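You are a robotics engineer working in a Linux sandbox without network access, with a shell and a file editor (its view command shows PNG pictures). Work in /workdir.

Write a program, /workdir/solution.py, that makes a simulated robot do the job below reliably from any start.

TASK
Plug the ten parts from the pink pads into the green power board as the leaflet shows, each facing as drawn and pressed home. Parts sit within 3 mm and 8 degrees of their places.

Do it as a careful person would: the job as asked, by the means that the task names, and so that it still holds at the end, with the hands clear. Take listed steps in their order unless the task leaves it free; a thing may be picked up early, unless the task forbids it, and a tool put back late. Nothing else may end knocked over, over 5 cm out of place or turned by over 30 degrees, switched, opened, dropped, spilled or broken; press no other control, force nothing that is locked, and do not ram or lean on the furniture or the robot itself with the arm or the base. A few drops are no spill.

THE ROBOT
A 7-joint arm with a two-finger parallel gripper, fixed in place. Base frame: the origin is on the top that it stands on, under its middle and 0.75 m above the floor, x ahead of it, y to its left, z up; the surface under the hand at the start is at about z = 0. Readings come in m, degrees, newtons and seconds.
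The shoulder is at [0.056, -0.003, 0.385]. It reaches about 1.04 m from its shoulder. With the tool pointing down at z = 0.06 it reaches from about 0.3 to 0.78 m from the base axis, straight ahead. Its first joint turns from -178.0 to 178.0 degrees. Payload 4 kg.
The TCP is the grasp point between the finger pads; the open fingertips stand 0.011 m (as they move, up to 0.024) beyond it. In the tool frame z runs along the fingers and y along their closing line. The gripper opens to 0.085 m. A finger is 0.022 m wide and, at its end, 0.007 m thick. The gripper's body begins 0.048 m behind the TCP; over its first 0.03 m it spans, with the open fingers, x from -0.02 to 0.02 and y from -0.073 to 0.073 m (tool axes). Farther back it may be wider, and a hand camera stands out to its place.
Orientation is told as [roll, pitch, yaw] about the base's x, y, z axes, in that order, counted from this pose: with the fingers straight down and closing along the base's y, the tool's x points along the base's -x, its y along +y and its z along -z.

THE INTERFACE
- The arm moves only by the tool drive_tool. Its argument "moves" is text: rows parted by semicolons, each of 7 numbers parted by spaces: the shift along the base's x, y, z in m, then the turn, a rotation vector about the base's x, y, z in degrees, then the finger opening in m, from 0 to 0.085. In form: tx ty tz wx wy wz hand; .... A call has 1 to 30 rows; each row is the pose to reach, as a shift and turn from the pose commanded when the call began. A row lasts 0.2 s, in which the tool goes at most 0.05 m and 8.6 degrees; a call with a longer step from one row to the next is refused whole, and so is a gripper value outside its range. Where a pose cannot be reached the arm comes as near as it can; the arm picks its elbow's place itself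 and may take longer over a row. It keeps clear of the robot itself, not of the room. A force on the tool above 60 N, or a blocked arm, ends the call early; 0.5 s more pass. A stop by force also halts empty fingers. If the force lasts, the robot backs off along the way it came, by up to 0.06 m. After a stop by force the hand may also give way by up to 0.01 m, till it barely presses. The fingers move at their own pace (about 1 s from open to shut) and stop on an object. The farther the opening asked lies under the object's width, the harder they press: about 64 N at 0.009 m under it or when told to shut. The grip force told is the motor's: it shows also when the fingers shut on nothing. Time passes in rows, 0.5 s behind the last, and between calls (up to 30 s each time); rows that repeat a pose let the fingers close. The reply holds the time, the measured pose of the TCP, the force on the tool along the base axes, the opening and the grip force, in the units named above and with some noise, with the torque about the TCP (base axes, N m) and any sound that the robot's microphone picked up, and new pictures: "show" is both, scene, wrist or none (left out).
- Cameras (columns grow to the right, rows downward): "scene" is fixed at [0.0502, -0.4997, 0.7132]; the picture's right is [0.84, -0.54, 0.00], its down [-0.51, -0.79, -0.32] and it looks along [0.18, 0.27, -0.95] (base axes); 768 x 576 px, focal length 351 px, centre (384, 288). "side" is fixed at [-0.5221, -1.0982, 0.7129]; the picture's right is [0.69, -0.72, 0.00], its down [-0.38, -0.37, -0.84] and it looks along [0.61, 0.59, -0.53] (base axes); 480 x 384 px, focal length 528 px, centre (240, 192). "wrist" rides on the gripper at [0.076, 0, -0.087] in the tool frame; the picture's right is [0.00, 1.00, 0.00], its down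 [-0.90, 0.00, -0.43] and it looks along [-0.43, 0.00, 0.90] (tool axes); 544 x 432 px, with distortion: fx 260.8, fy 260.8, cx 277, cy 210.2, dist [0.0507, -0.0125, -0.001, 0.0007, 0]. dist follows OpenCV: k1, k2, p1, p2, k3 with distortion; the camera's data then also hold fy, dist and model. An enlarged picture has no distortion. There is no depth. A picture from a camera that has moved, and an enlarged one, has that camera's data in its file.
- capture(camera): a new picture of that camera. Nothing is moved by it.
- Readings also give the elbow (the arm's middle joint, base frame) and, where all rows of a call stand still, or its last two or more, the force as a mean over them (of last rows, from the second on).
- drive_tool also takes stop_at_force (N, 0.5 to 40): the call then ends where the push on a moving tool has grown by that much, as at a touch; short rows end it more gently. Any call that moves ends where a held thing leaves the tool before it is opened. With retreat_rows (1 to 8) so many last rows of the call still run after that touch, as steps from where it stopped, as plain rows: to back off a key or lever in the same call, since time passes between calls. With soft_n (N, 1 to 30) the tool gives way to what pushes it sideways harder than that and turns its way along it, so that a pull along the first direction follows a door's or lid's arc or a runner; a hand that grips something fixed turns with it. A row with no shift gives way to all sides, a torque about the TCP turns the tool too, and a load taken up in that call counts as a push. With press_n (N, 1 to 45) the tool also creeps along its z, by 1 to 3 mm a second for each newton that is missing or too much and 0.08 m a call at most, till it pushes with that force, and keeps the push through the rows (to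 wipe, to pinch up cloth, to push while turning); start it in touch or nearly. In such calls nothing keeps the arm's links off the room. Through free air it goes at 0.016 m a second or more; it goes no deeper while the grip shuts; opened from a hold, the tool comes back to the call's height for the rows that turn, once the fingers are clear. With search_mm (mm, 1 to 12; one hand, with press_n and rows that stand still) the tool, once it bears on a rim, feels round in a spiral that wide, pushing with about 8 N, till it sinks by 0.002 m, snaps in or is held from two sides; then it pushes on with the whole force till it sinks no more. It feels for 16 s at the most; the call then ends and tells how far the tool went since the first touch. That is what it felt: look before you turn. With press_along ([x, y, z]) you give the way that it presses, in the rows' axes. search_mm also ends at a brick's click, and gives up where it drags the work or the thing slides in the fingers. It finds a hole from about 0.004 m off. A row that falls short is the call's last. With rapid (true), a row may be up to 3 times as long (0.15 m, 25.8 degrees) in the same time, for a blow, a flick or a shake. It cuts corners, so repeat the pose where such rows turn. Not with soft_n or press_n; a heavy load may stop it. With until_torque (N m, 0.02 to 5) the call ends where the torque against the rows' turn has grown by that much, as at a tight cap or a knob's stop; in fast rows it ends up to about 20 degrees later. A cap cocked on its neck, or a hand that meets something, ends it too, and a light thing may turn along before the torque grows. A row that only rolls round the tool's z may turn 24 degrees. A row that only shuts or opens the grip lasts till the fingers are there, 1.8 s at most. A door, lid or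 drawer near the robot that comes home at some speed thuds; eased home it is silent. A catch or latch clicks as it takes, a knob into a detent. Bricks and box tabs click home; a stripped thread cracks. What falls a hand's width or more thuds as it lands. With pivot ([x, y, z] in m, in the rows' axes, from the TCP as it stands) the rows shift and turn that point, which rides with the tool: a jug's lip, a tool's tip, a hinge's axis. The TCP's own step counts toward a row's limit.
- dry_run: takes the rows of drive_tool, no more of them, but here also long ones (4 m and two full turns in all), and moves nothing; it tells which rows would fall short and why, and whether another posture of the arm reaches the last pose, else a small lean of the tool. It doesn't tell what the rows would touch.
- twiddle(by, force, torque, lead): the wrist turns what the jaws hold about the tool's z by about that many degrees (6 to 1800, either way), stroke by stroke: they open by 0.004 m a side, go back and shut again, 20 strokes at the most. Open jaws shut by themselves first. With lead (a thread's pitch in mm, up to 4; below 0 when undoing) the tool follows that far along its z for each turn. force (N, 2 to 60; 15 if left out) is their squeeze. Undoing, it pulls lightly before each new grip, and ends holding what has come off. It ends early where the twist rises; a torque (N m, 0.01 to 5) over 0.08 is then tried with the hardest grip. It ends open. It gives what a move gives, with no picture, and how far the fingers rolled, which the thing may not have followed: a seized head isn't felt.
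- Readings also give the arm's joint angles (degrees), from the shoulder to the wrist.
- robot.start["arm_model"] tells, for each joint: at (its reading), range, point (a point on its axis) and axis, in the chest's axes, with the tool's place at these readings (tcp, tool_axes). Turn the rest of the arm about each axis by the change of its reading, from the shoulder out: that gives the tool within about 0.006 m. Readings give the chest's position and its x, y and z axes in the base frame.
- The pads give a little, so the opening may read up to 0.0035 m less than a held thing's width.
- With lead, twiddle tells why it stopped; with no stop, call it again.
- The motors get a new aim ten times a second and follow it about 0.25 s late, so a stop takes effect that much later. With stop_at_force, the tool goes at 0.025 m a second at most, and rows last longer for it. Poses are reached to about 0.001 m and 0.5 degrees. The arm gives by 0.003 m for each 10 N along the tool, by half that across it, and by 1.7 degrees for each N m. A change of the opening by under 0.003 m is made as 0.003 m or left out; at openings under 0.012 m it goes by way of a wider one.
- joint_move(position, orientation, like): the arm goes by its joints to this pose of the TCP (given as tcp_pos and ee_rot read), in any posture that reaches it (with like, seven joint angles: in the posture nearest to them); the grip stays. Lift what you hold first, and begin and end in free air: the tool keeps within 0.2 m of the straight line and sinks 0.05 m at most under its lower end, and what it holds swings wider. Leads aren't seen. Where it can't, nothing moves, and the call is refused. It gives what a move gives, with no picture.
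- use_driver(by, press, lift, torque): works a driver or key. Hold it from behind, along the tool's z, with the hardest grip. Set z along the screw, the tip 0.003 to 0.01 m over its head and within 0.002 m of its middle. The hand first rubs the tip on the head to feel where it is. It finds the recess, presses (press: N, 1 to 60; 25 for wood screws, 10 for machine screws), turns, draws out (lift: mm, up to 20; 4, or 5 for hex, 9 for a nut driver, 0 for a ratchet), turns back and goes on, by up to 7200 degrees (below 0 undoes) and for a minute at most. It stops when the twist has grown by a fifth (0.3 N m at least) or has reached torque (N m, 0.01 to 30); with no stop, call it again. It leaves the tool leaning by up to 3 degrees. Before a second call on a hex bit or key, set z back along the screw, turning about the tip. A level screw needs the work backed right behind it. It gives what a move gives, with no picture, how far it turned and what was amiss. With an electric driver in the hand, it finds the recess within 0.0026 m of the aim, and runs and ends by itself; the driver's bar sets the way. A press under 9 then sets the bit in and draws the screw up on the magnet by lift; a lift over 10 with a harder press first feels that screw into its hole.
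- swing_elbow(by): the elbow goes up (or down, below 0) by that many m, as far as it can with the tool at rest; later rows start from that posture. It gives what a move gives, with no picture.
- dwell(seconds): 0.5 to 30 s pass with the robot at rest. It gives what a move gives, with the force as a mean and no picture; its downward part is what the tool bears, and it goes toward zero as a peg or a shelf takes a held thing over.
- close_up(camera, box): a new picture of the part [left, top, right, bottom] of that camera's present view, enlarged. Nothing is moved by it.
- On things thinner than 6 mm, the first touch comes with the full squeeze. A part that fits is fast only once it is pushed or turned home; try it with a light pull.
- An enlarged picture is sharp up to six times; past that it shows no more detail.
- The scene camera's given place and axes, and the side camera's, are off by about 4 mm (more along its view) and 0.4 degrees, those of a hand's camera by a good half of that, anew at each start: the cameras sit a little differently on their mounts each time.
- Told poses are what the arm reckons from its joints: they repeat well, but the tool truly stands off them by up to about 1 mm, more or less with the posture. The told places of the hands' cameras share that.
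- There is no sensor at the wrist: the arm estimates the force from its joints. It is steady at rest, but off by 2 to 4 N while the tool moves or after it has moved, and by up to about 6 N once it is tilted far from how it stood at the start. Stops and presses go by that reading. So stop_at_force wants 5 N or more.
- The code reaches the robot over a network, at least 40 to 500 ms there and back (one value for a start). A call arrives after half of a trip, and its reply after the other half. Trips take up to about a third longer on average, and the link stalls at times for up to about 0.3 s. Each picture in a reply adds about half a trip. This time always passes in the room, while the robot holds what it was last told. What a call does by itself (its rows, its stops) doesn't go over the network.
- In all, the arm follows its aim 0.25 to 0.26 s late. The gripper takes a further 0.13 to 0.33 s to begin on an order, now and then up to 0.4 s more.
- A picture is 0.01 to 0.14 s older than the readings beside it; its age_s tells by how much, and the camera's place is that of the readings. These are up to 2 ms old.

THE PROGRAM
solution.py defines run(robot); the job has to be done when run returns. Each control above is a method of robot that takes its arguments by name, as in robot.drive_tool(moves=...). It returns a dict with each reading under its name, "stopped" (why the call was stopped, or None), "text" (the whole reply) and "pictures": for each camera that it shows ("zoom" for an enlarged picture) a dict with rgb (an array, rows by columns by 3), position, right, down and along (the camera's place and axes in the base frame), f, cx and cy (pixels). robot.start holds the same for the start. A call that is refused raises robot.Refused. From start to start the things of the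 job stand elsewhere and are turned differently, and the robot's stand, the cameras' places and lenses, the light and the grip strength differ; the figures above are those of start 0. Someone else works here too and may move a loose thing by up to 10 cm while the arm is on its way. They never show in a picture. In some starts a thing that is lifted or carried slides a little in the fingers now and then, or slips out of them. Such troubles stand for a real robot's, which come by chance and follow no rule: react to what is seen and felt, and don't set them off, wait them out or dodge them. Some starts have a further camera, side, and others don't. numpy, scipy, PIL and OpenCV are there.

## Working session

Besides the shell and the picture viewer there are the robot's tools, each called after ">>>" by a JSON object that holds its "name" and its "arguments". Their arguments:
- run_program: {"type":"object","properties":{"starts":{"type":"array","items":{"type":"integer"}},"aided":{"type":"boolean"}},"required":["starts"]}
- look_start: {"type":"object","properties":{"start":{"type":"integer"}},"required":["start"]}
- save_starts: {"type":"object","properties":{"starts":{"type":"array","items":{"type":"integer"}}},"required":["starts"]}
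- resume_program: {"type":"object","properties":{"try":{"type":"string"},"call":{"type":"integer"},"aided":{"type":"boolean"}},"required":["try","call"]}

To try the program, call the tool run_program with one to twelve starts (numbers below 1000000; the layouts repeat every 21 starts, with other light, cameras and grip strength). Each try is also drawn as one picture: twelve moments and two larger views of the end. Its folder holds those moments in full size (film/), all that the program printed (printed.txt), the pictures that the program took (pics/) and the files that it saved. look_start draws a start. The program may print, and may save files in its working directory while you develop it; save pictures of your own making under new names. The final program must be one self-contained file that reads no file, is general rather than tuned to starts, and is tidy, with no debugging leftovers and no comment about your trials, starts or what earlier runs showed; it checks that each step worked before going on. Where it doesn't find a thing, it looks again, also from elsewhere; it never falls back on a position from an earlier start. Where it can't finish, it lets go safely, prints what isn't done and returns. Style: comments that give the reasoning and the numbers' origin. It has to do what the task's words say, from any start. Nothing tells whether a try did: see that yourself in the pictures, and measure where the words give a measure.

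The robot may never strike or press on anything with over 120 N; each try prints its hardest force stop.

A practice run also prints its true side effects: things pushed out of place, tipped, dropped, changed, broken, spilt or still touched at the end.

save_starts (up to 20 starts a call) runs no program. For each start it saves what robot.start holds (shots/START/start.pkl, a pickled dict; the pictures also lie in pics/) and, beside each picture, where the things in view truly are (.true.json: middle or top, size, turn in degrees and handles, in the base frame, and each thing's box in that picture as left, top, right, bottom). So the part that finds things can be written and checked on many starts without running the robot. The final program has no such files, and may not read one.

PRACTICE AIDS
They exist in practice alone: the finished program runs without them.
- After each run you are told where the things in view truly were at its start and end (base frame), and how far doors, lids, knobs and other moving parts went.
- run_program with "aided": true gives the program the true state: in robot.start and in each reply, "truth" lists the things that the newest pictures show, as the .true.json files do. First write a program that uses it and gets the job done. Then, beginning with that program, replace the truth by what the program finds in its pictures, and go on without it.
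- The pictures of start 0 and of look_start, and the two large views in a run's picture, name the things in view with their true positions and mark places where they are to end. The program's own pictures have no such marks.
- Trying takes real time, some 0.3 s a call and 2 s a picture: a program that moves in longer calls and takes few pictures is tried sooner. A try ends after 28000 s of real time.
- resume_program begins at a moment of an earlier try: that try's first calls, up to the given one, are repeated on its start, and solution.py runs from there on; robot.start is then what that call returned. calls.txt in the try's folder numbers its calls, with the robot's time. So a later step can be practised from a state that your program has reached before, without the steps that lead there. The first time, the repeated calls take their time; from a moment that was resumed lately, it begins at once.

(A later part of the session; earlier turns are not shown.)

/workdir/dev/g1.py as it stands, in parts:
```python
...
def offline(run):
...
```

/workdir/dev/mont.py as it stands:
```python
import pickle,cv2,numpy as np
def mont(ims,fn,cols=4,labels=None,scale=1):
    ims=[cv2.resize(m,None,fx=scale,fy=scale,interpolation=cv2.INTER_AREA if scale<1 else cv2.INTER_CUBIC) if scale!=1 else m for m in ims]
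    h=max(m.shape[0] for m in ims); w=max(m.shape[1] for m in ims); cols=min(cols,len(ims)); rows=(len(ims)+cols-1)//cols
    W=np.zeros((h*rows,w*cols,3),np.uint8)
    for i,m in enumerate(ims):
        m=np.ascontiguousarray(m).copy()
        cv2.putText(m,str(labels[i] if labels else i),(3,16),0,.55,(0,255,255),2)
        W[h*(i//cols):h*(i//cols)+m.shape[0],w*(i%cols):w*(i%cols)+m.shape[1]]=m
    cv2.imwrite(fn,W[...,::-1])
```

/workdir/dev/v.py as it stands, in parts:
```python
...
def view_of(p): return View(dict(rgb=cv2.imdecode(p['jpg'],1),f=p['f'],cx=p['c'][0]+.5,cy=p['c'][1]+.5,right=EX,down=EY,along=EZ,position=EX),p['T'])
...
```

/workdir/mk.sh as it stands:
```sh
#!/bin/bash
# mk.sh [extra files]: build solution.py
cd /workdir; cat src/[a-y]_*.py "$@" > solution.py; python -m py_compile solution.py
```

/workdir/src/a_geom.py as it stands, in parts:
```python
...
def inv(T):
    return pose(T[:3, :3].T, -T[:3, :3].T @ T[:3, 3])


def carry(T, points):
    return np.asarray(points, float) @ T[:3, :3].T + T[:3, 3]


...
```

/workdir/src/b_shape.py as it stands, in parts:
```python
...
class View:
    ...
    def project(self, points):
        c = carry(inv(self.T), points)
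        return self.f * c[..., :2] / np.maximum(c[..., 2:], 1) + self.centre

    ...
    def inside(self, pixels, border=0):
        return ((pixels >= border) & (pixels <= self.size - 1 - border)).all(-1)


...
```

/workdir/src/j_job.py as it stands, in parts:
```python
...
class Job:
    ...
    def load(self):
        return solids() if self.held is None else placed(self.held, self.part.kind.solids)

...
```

```bash
cd /workdir && cat src/b_shape.py
```

```text
# ----------------------------------------------------------------------------
# Shapes made of coloured boxes, and fitting their edges to pictures
# ----------------------------------------------------------------------------

def box(x, y, z, colour, radius=0.0):
    """A box from its three spans; a span of no length makes it a print on a face."""
    return np.array([x[0], y[0], z[0]], float), np.array([x[1], y[1], z[1]], float), colour, radius


def span(middle, length):
    return middle - length / 2, middle + length / 2


def entry(lo, hi, origin, rays):
    """For each ray and box, how many ray lengths from the origin it enters (inf: never)."""
    scale = (1 / np.where(np.abs(rays) < 1e-9, 1e-9, rays)).astype(np.float32)
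    near, far = np.float32(0), np.float32(np.inf)
    for k in range(3):
        a = np.float32(lo[:, k] - origin[k]) * scale[..., k, None]
        b = np.float32(hi[:, k] - origin[k]) * scale[..., k, None]
        near, far = np.maximum(near, np.minimum(a, b)), np.minimum(far, np.maximum(a, b))
    return np.where(near <= far, near, np.inf)


class Shape:
    def __init__(self, boxes, pitch=1.0):
        self.boxes = boxes
        self.lo, self.hi = (np.array([b[i] for b in boxes]) for i in (0, 1))
        self.solid = (self.hi - self.lo).min(1) > 0
        self.size = self.hi.max(0) - self.lo.min(0)
        self.middle = (self.hi.max(0) + self.lo.min(0)) / 2
        self.solids = solids(*np.dstack([self.lo, self.hi])[self.solid])
        self.corners = np.array([c for lo, hi in zip(self.lo[self.solid], self.hi[self.solid])
                                 for c in itertools.product(*zip(lo, hi))])
        rows = []
        for index, (lo, hi, colour, radius) in enumerate(boxes):
            for k, i, j in ((0, 1, 2), (1, 2, 0), (2, 0, 1)):
                count = int((hi[k] - lo[k]) / pitch + 0.27) * (colour != "text")  # lettering has no outline
                sides = [(-1, 1) if hi[a] > lo[a] else (0,) for a in (i, j)]
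                for si, sj in itertools.product(*sides):
                    n1, n2 = np.eye(3)[i] * si, np.eye(3)[j] * sj
                    core = (lo + hi) / 2 + (n1 + n2) * ((hi - lo) / 2 - radius)
                    for t in (np.arange(count) + 0.5) / max(count, 1) - 0.5:
                        rows.append(np.r_[core + np.eye(3)[k] * t * (hi[k] - lo[k] - 2 * radius),
                                          np.eye(3)[k], n1, n2, radius, index])
        rows = np.array(rows)
        self.core, self.way, self.n1, self.n2 = (rows[:, a:a + 3] for a in (0, 3, 6, 9))
        self.radius, self.owner = rows[:, 12:13], rows[:, 13].astype(int)
        # Prints are known to be lighter (+1) or darker (-1) than what surrounds them.
        light = np.array([1 if b[2] in ("white", "yellow") else -1 for b in boxes])
        self.tone = (light * ~self.solid)[self.owner]

    def hides(self, eye, points, owner=None):
        """Which points lie behind one of the boxes (other than their own) for that eye."""
        rays = points - eye
        first = entry(self.lo[self.solid] + 0.03, self.hi[self.solid] - 0.03, eye, rays)
        if owner is not None:
            first[owner[:, None] == np.flatnonzero(self.solid)] = np.inf
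        return first.min(1) < 1 - 0.05 / np.linalg.norm(rays, axis=1)

    def hit(self, eye, rays):
        """The first box along each ray, and how far it is (inf: none). Prints lie on top of their face."""
        far = entry(self.lo, self.hi, eye, rays)
        return (far * (1 - 1e-4 * ~self.solid)).argmin(-1), far.min(-1)

    def aspects(self):
        """For 400 directions of view: 90 points spread over what shows, their boxes, and the area."""
        z = np.linspace(-0.9975, 0.9975, 400)
        spiral = np.arange(400) * np.pi * (3 - np.sqrt(5))
        ways = np.c_[np.sqrt(1 - z * z) * np.cos(spiral), np.sqrt(1 - z * z) * np.sin(spiral), z]
        scatter = (np.arange(500)[:, None] * [0.7548777, 0.5698403]) % 1  # fills a square evenly
        points, boxes, areas = [], [], []
        for way in ways:
            across = unit(np.cross(way, EZ))
            plane = np.array([across, np.cross(way, across)])
            flat = (self.corners - self.middle) @ plane.T
            eye = self.middle + 1000 * way
            rays = self.middle + (flat.min(0) + scatter * np.ptp(flat, axis=0)) @ plane - eye
            first, far = self.hit(eye, rays)
            shown = np.flatnonzero(np.isfinite(far))
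            some = np.resize(shown, 90)
            points.append(eye + rays[some] * far[some, None] - self.middle)
            boxes.append(first[some])
            areas.append(np.ptp(flat, axis=0).prod() * len(shown) / len(rays))
        return np.float32(ways), np.float32(points), np.array(boxes), np.array(areas)

    def edges(self, eye):
        """Points on all edges as they appear from the eye, and which of them show."""
        sight = eye - self.core
        f1, f2 = (sight * self.n1).sum(1) > 0, (sight * self.n2).sum(1) > 0
        # A rounded edge appears at its crest between two seen faces, else where the sight grazes it.
        crest = unit(self.n1 + self.n2)
        graze = unit(np.cross(self.way, sight))
        graze *= np.sign((graze * crest).sum(1, keepdims=True))
        points = self.core + self.radius * np.where((f1 & f2)[:, None], crest, graze)
        shown = f1 | f2 | ~self.solid[self.owner]
        shown[shown] = ~self.hides(eye, points[shown], self.owner[shown])
        return points, shown


class View:
    """One picture, undistorted, with its camera's pose T (right, down, along)."""

    def __init__(self, picture, T=None):
        self.rgb, self.f = np.ascontiguousarray(picture["rgb"], np.uint8), picture["f"]
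        self.centre = np.array([picture["cx"], picture["cy"]]) - 0.5
        if picture.get("dist") is not None:
            K = np.array([[self.f, 0, self.centre[0]], [0, self.f, self.centre[1]], [0, 0, 1]])
            self.rgb = cv2.undistort(self.rgb, K, np.array(picture["dist"], float))
        axes = np.array([picture[k] for k in ("right", "down", "along")], float).T
        self.T = pose(squared_up(axes), 1000 * np.array(picture["position"], float)) if T is None else T
        self.size = np.array(self.rgb.shape[1::-1])
        # Colour gradients as a tensor, relative to the brightness so that shaded edges count too.
        soft = cv2.GaussianBlur(self.rgb.astype(np.float32), (0, 0), 1.0)
        level = cv2.GaussianBlur(soft.mean(2), (0, 0), 2.0)[..., None] + 40
        gx, gy = (cv2.Sobel(soft, cv2.CV_32F, a, 1 - a, scale=1 / 8) / level for a in (1, 0))
        self.tensor = np.dstack([(gx * gx).sum(2), (gx * gy).sum(2), (gy * gy).sum(2)])
        self.slope = np.dstack([gx.sum(2), gy.sum(2)])

    def project(self, points):
        c = carry(inv(self.T), points)
        return self.f * c[..., :2] / np.maximum(c[..., 2:], 1) + self.centre

    def rays(self, pixels):
        flat = (np.asarray(pixels, float) - self.centre) / self.f
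        return np.concatenate([flat, np.ones_like(flat[..., :1])], -1) @ self.T[:3, :3].T

    def on_level(self, pixels, z):
        rays = self.rays(pixels)
        return self.T[:3, 3] + rays * (z - self.T[2, 3]) / np.minimum(rays[..., 2:], -1e-3)

    def inside(self, pixels, border=0):
        return ((pixels >= border) & (pixels <= self.size - 1 - border)).all(-1)


def sample(image, pixels):
    return cv2.remap(image, np.float32(pixels), None, cv2.INTER_LINEAR)


class Matches:
    """For each visible edge point of a shape, the picture's four best edges along its normal."""

    def __init__(self, shape, T, view, reach, others=()):
        eye = view.T[:3, 3]
        points, shown = shape.edges(carry(inv(T), eye))
        world = carry(T, points)
        shown &= view.inside(view.project(world), 4)
        for other, where in others:
            back = inv(where)
            shown[shown] = ~other.hides(carry(back, eye), carry(back, world[shown]))
        self.view, self.index = view, np.flatnonzero(shown)
        self.points, world = points[shown], world[shown]
        self.pixels = view.project(world)
        self.grain = np.maximum(carry(inv(view.T), world)[:, 2], 1) / view.f  # mm per pixel
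        along = view.project(world + shape.way[shown] @ T[:3, :3].T) - self.pixels
        # Foreshortened edges crowd their points; weigh them by their length in the picture.
        self.length = np.minimum(np.linalg.norm(along, axis=1) * self.grain, 1)
        along = unit(along)
        self.normal = along[:, ::-1] * [1, -1]
        self.offset = self.strength = np.zeros((0, 4))
        if not len(world):
            return
        most = int(np.clip(reach / np.median(self.grain), 4, 40))
        steps = np.arange(-most - 1, most + 2)
        line = self.pixels[:, None] + steps[:, None] * self.normal[:, None]
        J = sum(sample(view.tensor, line + s * along[:, None]) for s in (-2, 0, 2)) / 3
        nx, ny = self.normal[:, :1], self.normal[:, 1:]
        across = J[..., 0] * nx * nx + 2 * J[..., 1] * nx * ny + J[..., 2] * ny * ny
        # Edges that run more than about 25 degrees off the expected way cancel out here.
        value = np.sqrt(np.maximum(across - 4 * (J[..., 0] + J[..., 2] - across), 0))
        outward = view.project(world + 0.1 * (shape.n1 + shape.n2)[shown] @ T[:3, :3].T) - self.pixels
        rise = self.normal * (-shape.tone[shown] * (outward * self.normal).sum(1))[:, None]
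        value *= (sample(view.slope, line) * rise[:, None]).sum(2) >= 0
        a, b, c = value[:, :-2], value[:, 1:-1], value[:, 2:]
        peak = np.where((b > a) & (b >= c), b, 0)
        place = steps[1:-1] + np.clip((c - a) / (2 * np.maximum(2 * b - a - c, 1e-9)), -0.5, 0.5)
        strength = peak ** 2 / (peak ** 2 + 0.025 ** 2)  # camera grain stays under 0.01
        best = np.argsort(-strength * (1 - 0.5 * np.abs(place) / most), axis=1)[:, :4]
        self.offset = np.take_along_axis(place, best, 1)
        self.strength = np.take_along_axis(strength, best, 1)

    def gaps(self, T, blur):
        """Gap (mm) from each point to its likely edge, its weight, and how well an edge is met."""
        moved = ((self.view.project(carry(T, self.points)) - self.pixels) * self.normal).sum(1)
        gap = (self.offset - moved[:, None]) * self.grain[:, None]
        blur = np.maximum(blur, 0.8 * self.grain)[:, None]
        near = self.strength * np.exp(-0.5 * (gap / blur) ** 2)
        total = near.sum(1)
        return ((near * gap).sum(1) / (total + 1e-9), self.length * total / (total + 0.25),
                near.max(1, initial=0))

    def slopes(self, T):
        """How each point moves along its normal (mm) as T is nudged."""
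        arm = self.points @ T[:3, :3].T
        c = carry(inv(self.view.T), arm + T[:3, 3])
        pull = np.c_[self.normal, -(self.normal * c[:, :2]).sum(1) / c[:, 2]] @ self.view.T[:3, :3].T
        return np.c_[pull, np.cross(arm, pull)]


def fit(shape, T, views, reaches=(2.5, 1.2, 0.6), prior=None, others=()):
    """Pull a shape's pose onto the edges in the views, searching within each reach (mm) in turn.

    prior is a pose and its 6 x 6 inverse covariance. Returns the pose and the share of the visible
    edges that were met.
    """
    # The tool stands off its told pose differently in each posture, so each of several views may slip.
    slips, give = np.zeros((len(views), 3)), 0.3 if len(views) > 1 else 0.01
    stiffness = np.diag([0.3] * 3 + [30] * 3 + [give ** -2] * slips.size)  # the first six only damp
    for reach in reaches:
        found = [Matches(shape, shift(slip) @ T, view, reach, others) for view, slip in zip(views, slips)]
        for blur in reach * np.array([0.5, 0.4, 0.3, 0.25, 0.2]):
            H, g = stiffness.copy(), np.r_[np.zeros(6), -slips.ravel() / give ** 2]
            for m, slip, own in zip(found, slips, np.eye(len(views))):
                gap, weight, _ = m.gaps(shift(slip) @ T, blur)
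                J = m.slopes(T)
                J = np.c_[J, np.kron(own, J[:, :3])]
                # Neighbouring points err alike, so each counts as if it were good to 0.3 mm only.
                H += J.T * weight @ J / 0.3 ** 2
                g += J.T @ (weight * gap) / 0.3 ** 2
            if prior is not None:
                H[:6, :6] += prior[1]
                g[:6] += prior[1] @ difference(prior[0], T)
            step = np.linalg.solve(H, g)
            T, slips = nudged(T, step[:6]), slips + step[6:].reshape(-1, 3)
    met = sum((m.gaps(shift(slip) @ T, 0.2)[2] * m.length).sum() for m, slip in zip(found, slips))
    return T, met / (sum(m.length.sum() for m in found) + 5)
```

```bash
cd /workdir && cat dev/ex17.py dev/res.py dev/g1.py dev/p8.py dev/p9.py; cat runs/043*/printed.txt runs/044*/printed.txt | cut -c1-400 | head -80
```

```text
def free(job,T):
    arm,b,p=job.arm,job.bench,job.part
    v=arm.look(T[:3,3],45); oth=job.in_view()[:1]+[(BOARD,b.board)]; H=b.board@p.socket.home
    c=[H@shift((0,0,dz-6.5))@pose(turn(EX,a))@shift((0,0,6.5)) for dz in(0,2,4,6) for a in(-20,-10,0,10,20)]
    S,sh=max((_fit(p.kind.shape,S,[v],(1.5,1,.6),(S,trust((.5,.5,2),6)),oth) for S in c),key=lambda o:o[1])
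    keep('x',[(p.kind.name,S)]); t,l,_=b.off_home(p,S); p.T=S; return 'free tips%s lean %.0f (%.2f)'%(r(t),l,sh)
def run(robot):
    job=again(robot); arm,b=job.arm,job.bench
    try:
        for k in range(14):
            arm.glide(shift(-2.4*EZ)@arm.aim,1.2)
            if arm.force[2]>18: break
        print('h%.1f F%.0f'%(job.height(),arm.force[2]),seen(job),arm.snapped)
        while arm.T[2,3]-arm.aim[2,3]>1.5:
            arm.glide(shift(2.4*EZ)@arm.aim,1.2); print('h%.1f@%.0f'%(job.height(),arm.force[2]),end=' ')
        print(seen(job)); T=arm.T@job.held; job.held=None
        arm.grip(job.grasp.opening); free(job,T); job.rise(HOVER*EZ); job.part.T=T
        b.inspect(job.part); print(b.off_home(job.part,job.part.T)); job.press(); print(LOG[-2]); free(job,T)
    except Exception: print(traceback.format_exc()[-600:])
    dump(job)
def resumed(robot,s,opening):
    st=pickle.load(open(f'/workdir/shots/{s}/start.pkl','rb'))
    class R: pass
    rr=R(); rr.start=st; arm=Arm(rr); arm.robot=robot; arm.note(robot.start); arm.aim=arm.T; arm.opening=opening
    return arm
def resumed_job(robot,run,opening):
    s=int(run.split('start')[1]); D=pickle.load(open(f'/workdir/runs/{run}/log.pkl','rb'))
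    job=Job.__new__(Job); job.arm=arm=resumed(Spy(robot),s%21,opening); arm.camera=D['cam']; job.bench=b=Bench(arm); job.part=job.grasp=job.held=None
    b.board=D['board']; b.pads=[(PADS[i],T) for i,T in D['pads']]; b.stand=D['stand']; b.row=D['row']; b.balance=D['bal']; b.clutter=placed(b.row,CLUTTER); b.calibrated=True
    for p,(T,h) in zip(b.parts,D['parts']): p.T,p.home=T,h
    PB[0]=b.board
    return job
def held_job(robot,run,call,index,opening):
    job=resumed_job(robot,run,opening); b=job.bench; D=pickle.load(open(f'/workdir/runs/{run}/log.pkl','rb'))
    p=job.part=b.parts[index]
    for q in b.parts[index:]: q.home=False; q.T=None
    v=[v for v in D['P'] if v['tag']=='held' and v['call']<=call][-1]; job.held=inv(v['tool'])@v['items'][0][1]; job.grasp=Grasp(v['G'],opening+9,5)
    b.board=PB[0]=[v for v in D['P'] if v['tag']=='board' and v['call']<=call][-1]['items'][0][1]
    return job
exec(open('/workdir/dev/v.py').read().split("if __name__")[0])
def offline(run):
    d=glob.glob('/workdir/runs/%s*'%run)[0]; s=int(d.split('start')[1]); D=pickle.load(open(d+'/log.pkl','rb'))
    class R: pass
    rr=R(); rr.start=pickle.load(open(f'/workdir/shots/{s%21}/start.pkl','rb')); arm=Arm(rr); arm.camera=D['cam']; b=Bench(arm)
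    b.board=D['board']; b.pads=[(PADS[i],T) for i,T in D['pads']]; b.stand=D['stand']; b.row=D['row']; b.balance=D['bal']; b.clutter=placed(b.row,CLUTTER); b.calibrated=True
    for p,(T,h) in zip(b.parts,D['parts']): p.T,p.home=T,h
    if len(b.stand)==1 and b.pads:
        V=[view_of(p) for p in D['P'][:4]]; grid=level_grid(b.row[:3,3],800,4,3); b.find_stand(V,grid,hues(V,grid)[1]); D['stand']=b.stand; pickle.dump(D,open(d+'/log.pkl','wb'))
    return b,D
def pic(D,c): return min(D['P'],key=lambda p:abs(p['call']-c))
exec(open('/workdir/dev/p2.py').read().split("if __name__")[0])
def state(run):
    if run[:3] in('042','043'): b,D=offline(run)
    else:
        b,D,V=initial(run); b.spot(V); seen=set()
        for v in D['P']:   # first close look at each lying kind
            if v['tag']=='insp':
                n,T=v['items'][0]
                for i,p in enumerate(b.parts):
                    if p.kind.name==n and i not in seen and p.T is not None and np.linalg.norm(p.T[:3,3]-T[:3,3])<8: p.T=T; seen.add(i)
    return b
if __name__=='__main__':
  for run in sys.argv[1:]:
    b=state(run); print(run)
    for p in b.parts:
        if p.T is not None and slant(p.T[:3,2])>8: print('  %-6s'%p.kind.name[:6],chain(b,p),flush=True)
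        p.home=True
exec(open('/workdir/dev/p8.py').read().rsplit("if __name__",1)[0])
def why(b,p):
    st=Site(b,p,p.T); best=[]
    for f in st.leans:
        if not len(f.grasps[0]): continue
        there,shifts=placed(p.T@pose(f.R),Grasp(None,f.width,0).solids),f.grasps[0]@p.T[:3,:3].T
        g=np.minimum(clearance(there,st.things,shifts,3),clearance(there[12:],b.clutter,shifts,3)); i=g.argmax()
        G=np.array([[clearance(a[None],t[None],shifts[i:i+1],3)[0] for t in st.things] for a in there]); a,t=np.unravel_index(G.argmin(),G.shape)
        best.append((f.axis,g[i],st.leans[f],st.strain(f),f.grasps[1][i],a,*st.things[t,3]))
    for ax in (0,1,2):
        for x in sorted([x for x in best if x[0]==ax==0 and x[3]<99],key=lambda x:-x[1])[:8]: print(np.array(x))
ims=[]
for run in sys.argv[1:]:
    b=state(run); p=b.parts[7]
    for q in b.parts[:7]: q.home=True
    print(run,p.T[:3,3]); why(b,p); D=offline(run)[1]
    v=[v for v in D['P'] if v['tag']=='insp' and v['items'][0][0]=='blue fuse'][0]; ims.append(view_of(v).rgb)
mont(ims,'pics/m1.png',2,scale=.6)
h-2.1 F37 -0.5(0.61) True
h-2.2@33 h-2.2@27 h-2.2@23 h-2.2@19 h-2.2@13 h-2.2@9 h-2.1@3 h-2.2@-2 -0.5(0.61)
free tips[-0.1,0.7,-1.5] lean 15 (0.77)
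free tips[0.3,-1.9,2.5] lean 3 (0.72)
['[36]    glide z67.3 aim65.9 xy [0.2,-0.4] F [3.0,0.0,4.0] gap0.0 SNAP ', '[45]   PUSH red fuse (10 A) (0.4,0.5)-0.6@9 -0.7@15 -0.8@21 -0.9@27 -1.0@32 -1.0@38 -1.0@44 -1.1@50 no 50', '[47] press done']
free tips[-0.3,0.2,2.8] lean 22 (0.78)
h5.3 F21 5.3(0.67) False
h5.3@17 h5.3@11 h5.3@7 h5.3@3 h6.5@-0 6.3(0.67)
Traceback (most recent call last):
  File "solution.py", line 2090, in run
    b.inspect(job.part); print(b.off_home(job.part,job.part.T)); job.press(); print(LOG[-2]); free(job,T)
                               ~~~~~~~~~~^^^^^^^^^^^^^^^^^^^^^
  File "solution.py", line 1382, in off_home
    S, tips = inv(self.board @ part.socket.home) @ T, -part.kind.plug_length * EZ
              ~~~~~~~~~~~~~~~~~~~~~~~~~~~~~~~~~~~^~~
ValueError: matmul: Input operand 1 does not have enough dimensions (has 0, gufunc core with signature (n?,k),(k,m?)->(n?,m?) requires 1)
```

```bash
cd /workdir && cat dev/v.py | head -40; ./mk.sh; ls runs | grep -E "039|042"; cat > dev/q1.py <<'EOF'
exec(open('/workdir/dev/p8.py').read().rsplit("if __name__",1)[0])
ims=[]
for run in sys.argv[1:]:
    b,D=offline(run)
    vs=[v for v in D['P'] if v['tag']=='insp' and v['items'][0][0]=='blue fuse']
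    T=vs[0]['items'][0][1]; print(run,T[:3,3].round(1),carry(inv(b.row),T[:3,3]).round(0))
    # wide views that show it
    best=sorted([v for v in D['P'][:14] if view_of(v).inside(view_of(v).project(T[:3,3]),30)],key=lambda v:-v['f']/np.linalg.norm(v['T'][:3,3]-T[:3,3]))
    ims.append(view_of(best[0]).rgb); ims.append(view_of(vs[0]).rgb)
mont(ims,'pics/m1.png',2,scale=1)
EOF
python dev/q1.py 039_start112 042_start215 039_start123
```

```text
# v.py run call... : show pictures (with overlay) taken at these calls; call suffix r = raw
exec(open('/workdir/dev/data.py').read())
K={k.name:k.shape for k in KIND.values()}; K['board']=BOARD
def view_of(p): return View(dict(rgb=cv2.imdecode(p['jpg'],1),f=p['f'],cx=p['c'][0]+.5,cy=p['c'][1]+.5,right=EX,down=EY,along=EZ,position=EX),p['T'])
if __name__=='__main__':
    d=glob.glob('/workdir/runs/%s*'%sys.argv[1])[0]; D=pickle.load(open(d+'/log.pkl','rb')); ims=[]
    for a in sys.argv[2:]:
        c=int(a.rstrip('r')); p=min(D['P'],key=lambda p:abs(p['call']-c)); v=view_of(p); im=v.rgb.copy()
        if not a.endswith('r'):
            for n,T in p['items']: draw(v,K[n],T,img=im)
        ims.append(im)
    mont(ims,'pics/m1.png',2 if len(ims)<5 else 3)
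039_start105
039_start112
039_start121
039_start123
042_start213
042_start214
042_start215
042_start216
042_start218
042_start219
042_start220
042_start221
039_start112 [ 614.2 -425.4    1.8] [304.  92.   2.]
042_start215 [  61.6 -699.2    7.8] [285.  22.   8.]
039_start123 [   4.8 -671.     8.4] [-234.   56.    8.]
```

View /workdir/pics/m1.png

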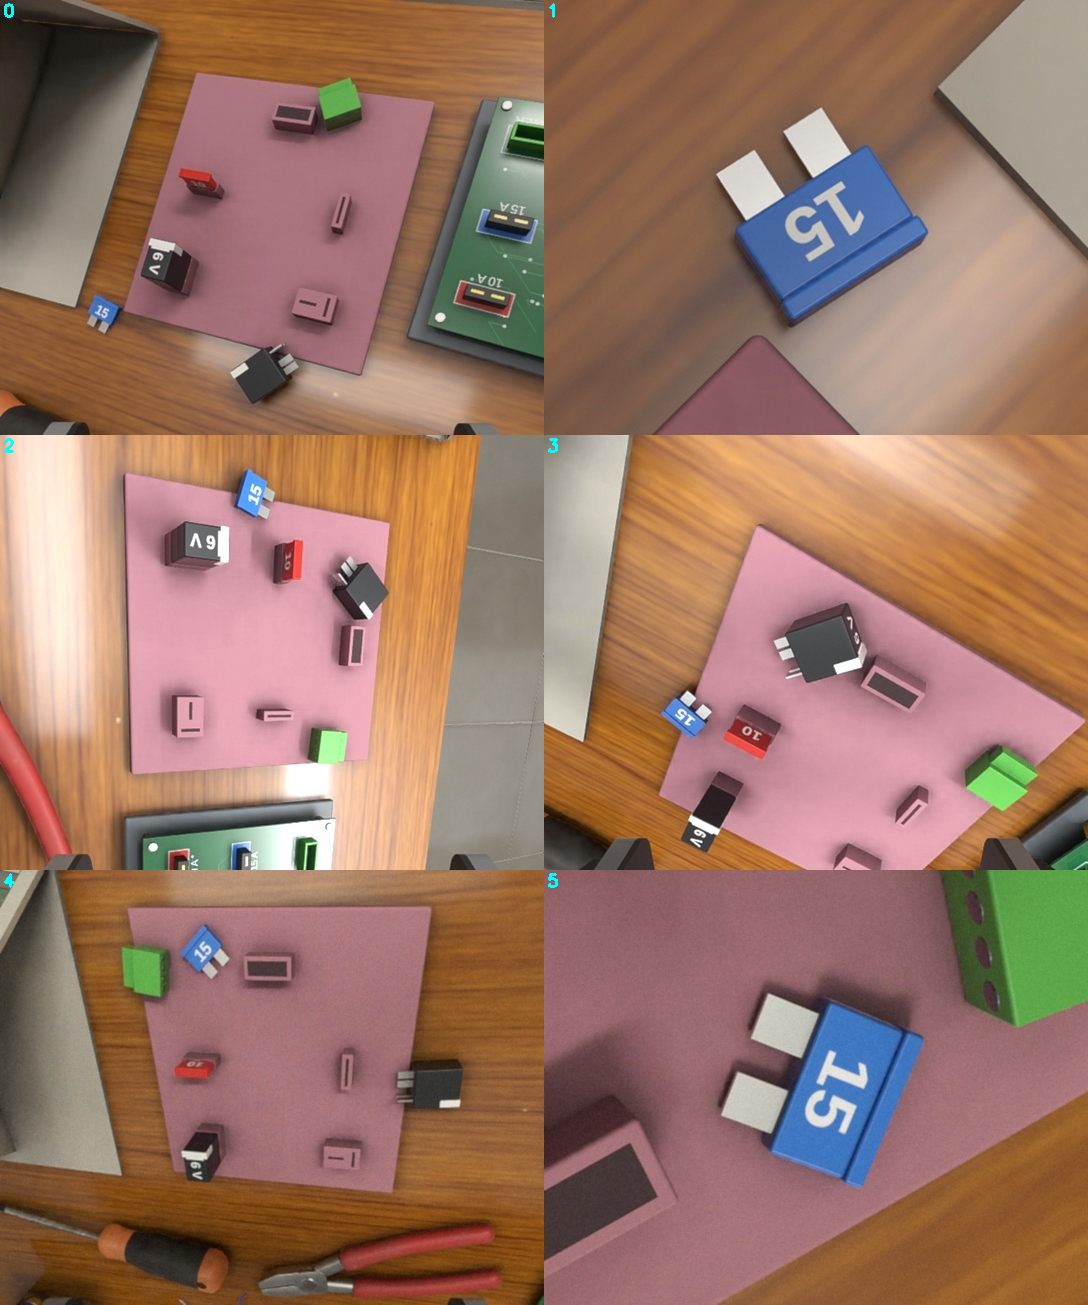

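```bash
cd /workdir && ls pics | head -50; cat dev/data.py dev/p2.py | head -80
```

```text
m1.png
m2.png
exec(open('/workdir/dev/lib.py').read())
KIND={'controller module':CONTROLLER,'display module':DISPLAY,'driver module':DRIVER,'radio module':RADIO,'relay':RELAY,'red blade fuse':RED_FUSE,'blue blade fuse':BLUE_FUSE,'terminal plug':PLUG}
RUNS={1:'012',3:'012',2:'013',4:'013',7:'013',8:'013',16:'013',17:'013'}
def load(s):
    L,tr,sc=pickle.load(open(f'/workdir/runs/{RUNS[s]}_start{s}/log.pkl','rb'))
    b=[x for x in tr if x['name']=='power board'][0]; T=pose(turn(EZ,b['yaw']),np.r_[np.array(b['centre'][:2])*1e3,22]); G=[]
    for l in L[:4]:
        v=View(l['z'],l['T0']@CAMERA); Tk,q=fit(BOARD,T,[v],(6,4,2.5,1.2,.6)); G.append((inv(v.T)@Tk,v.T))
    def res(x):
        X=nudged(np.eye(4),x[:6]); B=nudged(T,np.r_[x[6:8],0,0,0,x[8]])
        return np.r_[np.ravel([difference(g[1]@X@g[0],B)/([.3]*3+[.003]*3) for g in G]),x[:6]/([2.5]*3+[.004]*3)]
    o=least_squares(res,np.zeros(9)); cam=CAMERA@nudged(np.eye(4),o.x[:6]); B=nudged(T,np.r_[o.x[6:8],0,0,0,o.x[8]])
    groups={}
    for l in L: groups.setdefault((l['tag'][0],tuple(l['tag'][1])),[]).append(View(l['z'],l['T0']@cam))
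    px=[]
    for (n,c),V in groups.items():
        if n=='pad':
            for v in V:
                P=np.array(c)+np.dstack([*np.meshgrid(np.arange(-45,45,3.),np.arange(-45,45,3.)),np.full((30,30),-4.)]); px.append(sample(v.rgb,v.project(P)).reshape(-1,3))
    pink=np.median(np.concatenate(px),0)
    return groups,tr,np.array(PINK)/pink,B,o
def layout(s):
    seen={}
    for k in (s%21,s%21+21):
      for c in ['scene','wrist','side']:
        f=f'/workdir/shots/{k}/pics/000_{c}.true.json'
        if os.path.exists(f):
          for x in json.load(open(f))['things']:
            if 'size' in x: seen.setdefault((x['name'],tuple(np.round(x['centre'],2))),x)
    return list(seen.values())
def padpose(s,name):
    x=[x for x in layout(s) if x['name']==name]
    return pose(turn(EZ,x[0]['yaw']),np.r_[np.array(x[0]['centre'][:2])*1e3,0]) if x else None
exec(open('/workdir/dev/g1.py').read())
_cg=choose_grasp; CG=[]
def choose_grasp(*a,**k):
    o=_cg(*a,**k); CG.append(o); return o
def tell(p,g,goal,direct):
    a,c=p.T@g.G,goal@g.G; cost=[o[0] for o in CG if o[1] is g][0]
    return 't%.0f %s c%.1f b%.1f ax%d %.0f/%.0f%s'%(slant(p.T[:3,2]),'DIR' if direct else 'two',cost,g.bite,np.abs(g.G[:3,1]).argmax(),slant(-a[:3,2]),slant(-c[:3,2]),'' if direct else ' z%.0f'%(carry(goal,p.kind.shape.corners)[:,2].min()))
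def chain(b,p):
    out=[]; t=time.time()
    for k in range(4):
        CG[:]=[]
        try: g,goal,d=plan(b,p)
        except Mishap as e: out.append('NOROOM'); break
        out.append(tell(p,g,goal,d))
        if d: break
        p.T=shift((6-carry(goal,p.kind.shape.corners)[:,2].min())*EZ)@goal
        if p.kind in(CONTROLLER,DISPLAY) and abs(slant(p.T[:3,2])-90)<1:
            foot=carry(p.T,(0,-np.sign(p.T[2,1])*p.kind.shape.hi[:,1].max(),4.1)); p.T=shift(foot)@pose(turn(np.cross(EZ,p.T[:3,2]),8))@shift(-foot)@p.T
    return ' | '.join(out)+' %.0fs'%(time.time()-t)
def initial(run):
    b,D=offline(run)
    for p in b.parts: p.home=False; p.T=None
    b.board=[v for v in D['P'] if v['tag']=='board'][0]['items'][0][1]
    V=[view_of(p) for p in D['P'] if p['call']<=33][-4:]
    return b,D,V
if __name__=='__main__':
    for run in sys.argv[1:]:
        b,D,V=initial(run); b.spot(V); print(run)
        for p in b.parts:
            if p.T is not None: print('  %-10s'%p.kind.name,chain(b,p))
            p.home=True
```

```bash
cd /workdir && ls runs | head -8; ls runs/001*/pics runs/002*/pics runs/003*/pics 2>/dev/null | head -40; grep -n "def mont" -A8 dev/lib.py; grep -n "def draw" -A12 dev/lib.py
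```

```text
002_start1
004_start7
005_start0
006_start0
007_start0
008_start0
009_start0
010_start0
runs/002_start1/pics:
000_scene.json
000_scene.png
000_side.json
000_side.png
000_wrist.json
000_wrist.png
5:def draw(view,shape,T,others=(),img=None,blur=.2):
6-    im=view.rgb.copy() if img is None else img
7-    m=Matches(shape,T,view,.6,others)
8-    if not len(m.points): return im
9-    g,w,met=m.gaps(T,blur)
10-    for p,k in zip(m.pixels,met):
11-        cv2.circle(im,(int(p[0]*16+.5),int(p[1]*16+.5)),18,(0,255,255) if k>.4 else (255,60,0),-1,cv2.LINE_AA,4)
12-    return im
13-def crop(im,view,T,shape,half=170):
14-    c=view.project(carry(T,shape.middle)).astype(int); im=cv2.copyMakeBorder(im,600,600,600,600,0); c=np.clip(c,-300,800)+600
15-    return im[c[1]-half:c[1]+half,c[0]-half:c[0]+half]
16-def calibrate(make,P,groups,free,reaches=(1.5,1,.6,.5,.4),pri=.02,verbose=True,pitch=1.):
17-    """groups: list of dict(T=object pose, views=[View], others=..). Each view gets own small pose offset."""
```

```bash
cd /workdir && ls runs/002_start1 runs/004_start7 runs/005_start0; sed -n 1,4p dev/lib.py; grep -n "mont" dev/lib.py; python - <<'EOF'
import cv2
im=cv2.imread('/workdir/shots/0/pics/000_side.png'); print(im.shape)
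EOF
```

```text
runs/002_start1:
pics

runs/004_start7:
board.pkl
calls.txt
film
film.png
leaf.pkl
mod.pkl
pics
printed.txt
rel.pkl
solution.py

runs/005_start0:
calls.txt
film
film.png
log.pkl
pics
printed.txt
solution.py
import pickle,glob,json,sys,os,time
for _f in sorted(glob.glob('/workdir/src/[a-y]_*.py')): exec(compile(open(_f).read(),_f,'exec'))
exec(open('/workdir/dev/mont.py').read())
np.set_printoptions(precision=2,suppress=True,linewidth=170)
3:exec(open('/workdir/dev/mont.py').read())
(384, 480, 3)
```

```bash
cd /workdir && cat > dev/q2.py <<'EOF'
exec(open('/workdir/dev/g1.py').read())
L=pickle.load(open('runs/004_start7/leaf.pkl','rb')); print(type(L), len(L))
def walk(o):
    if isinstance(o,dict):
        if 'rgb' in o: yield o['rgb']
        else:
            for v in o.values(): yield from walk(v)
    elif isinstance(o,(list,tuple)):
        for v in o: yield from walk(v)
ims=list(walk(L)); print([i.shape for i in ims]); mont(ims[:6],'pics/m1.png',3,scale=1)
EOF
python dev/q2.py
```

```text
<class 'dict'> 5
[(576, 768, 3)]
```

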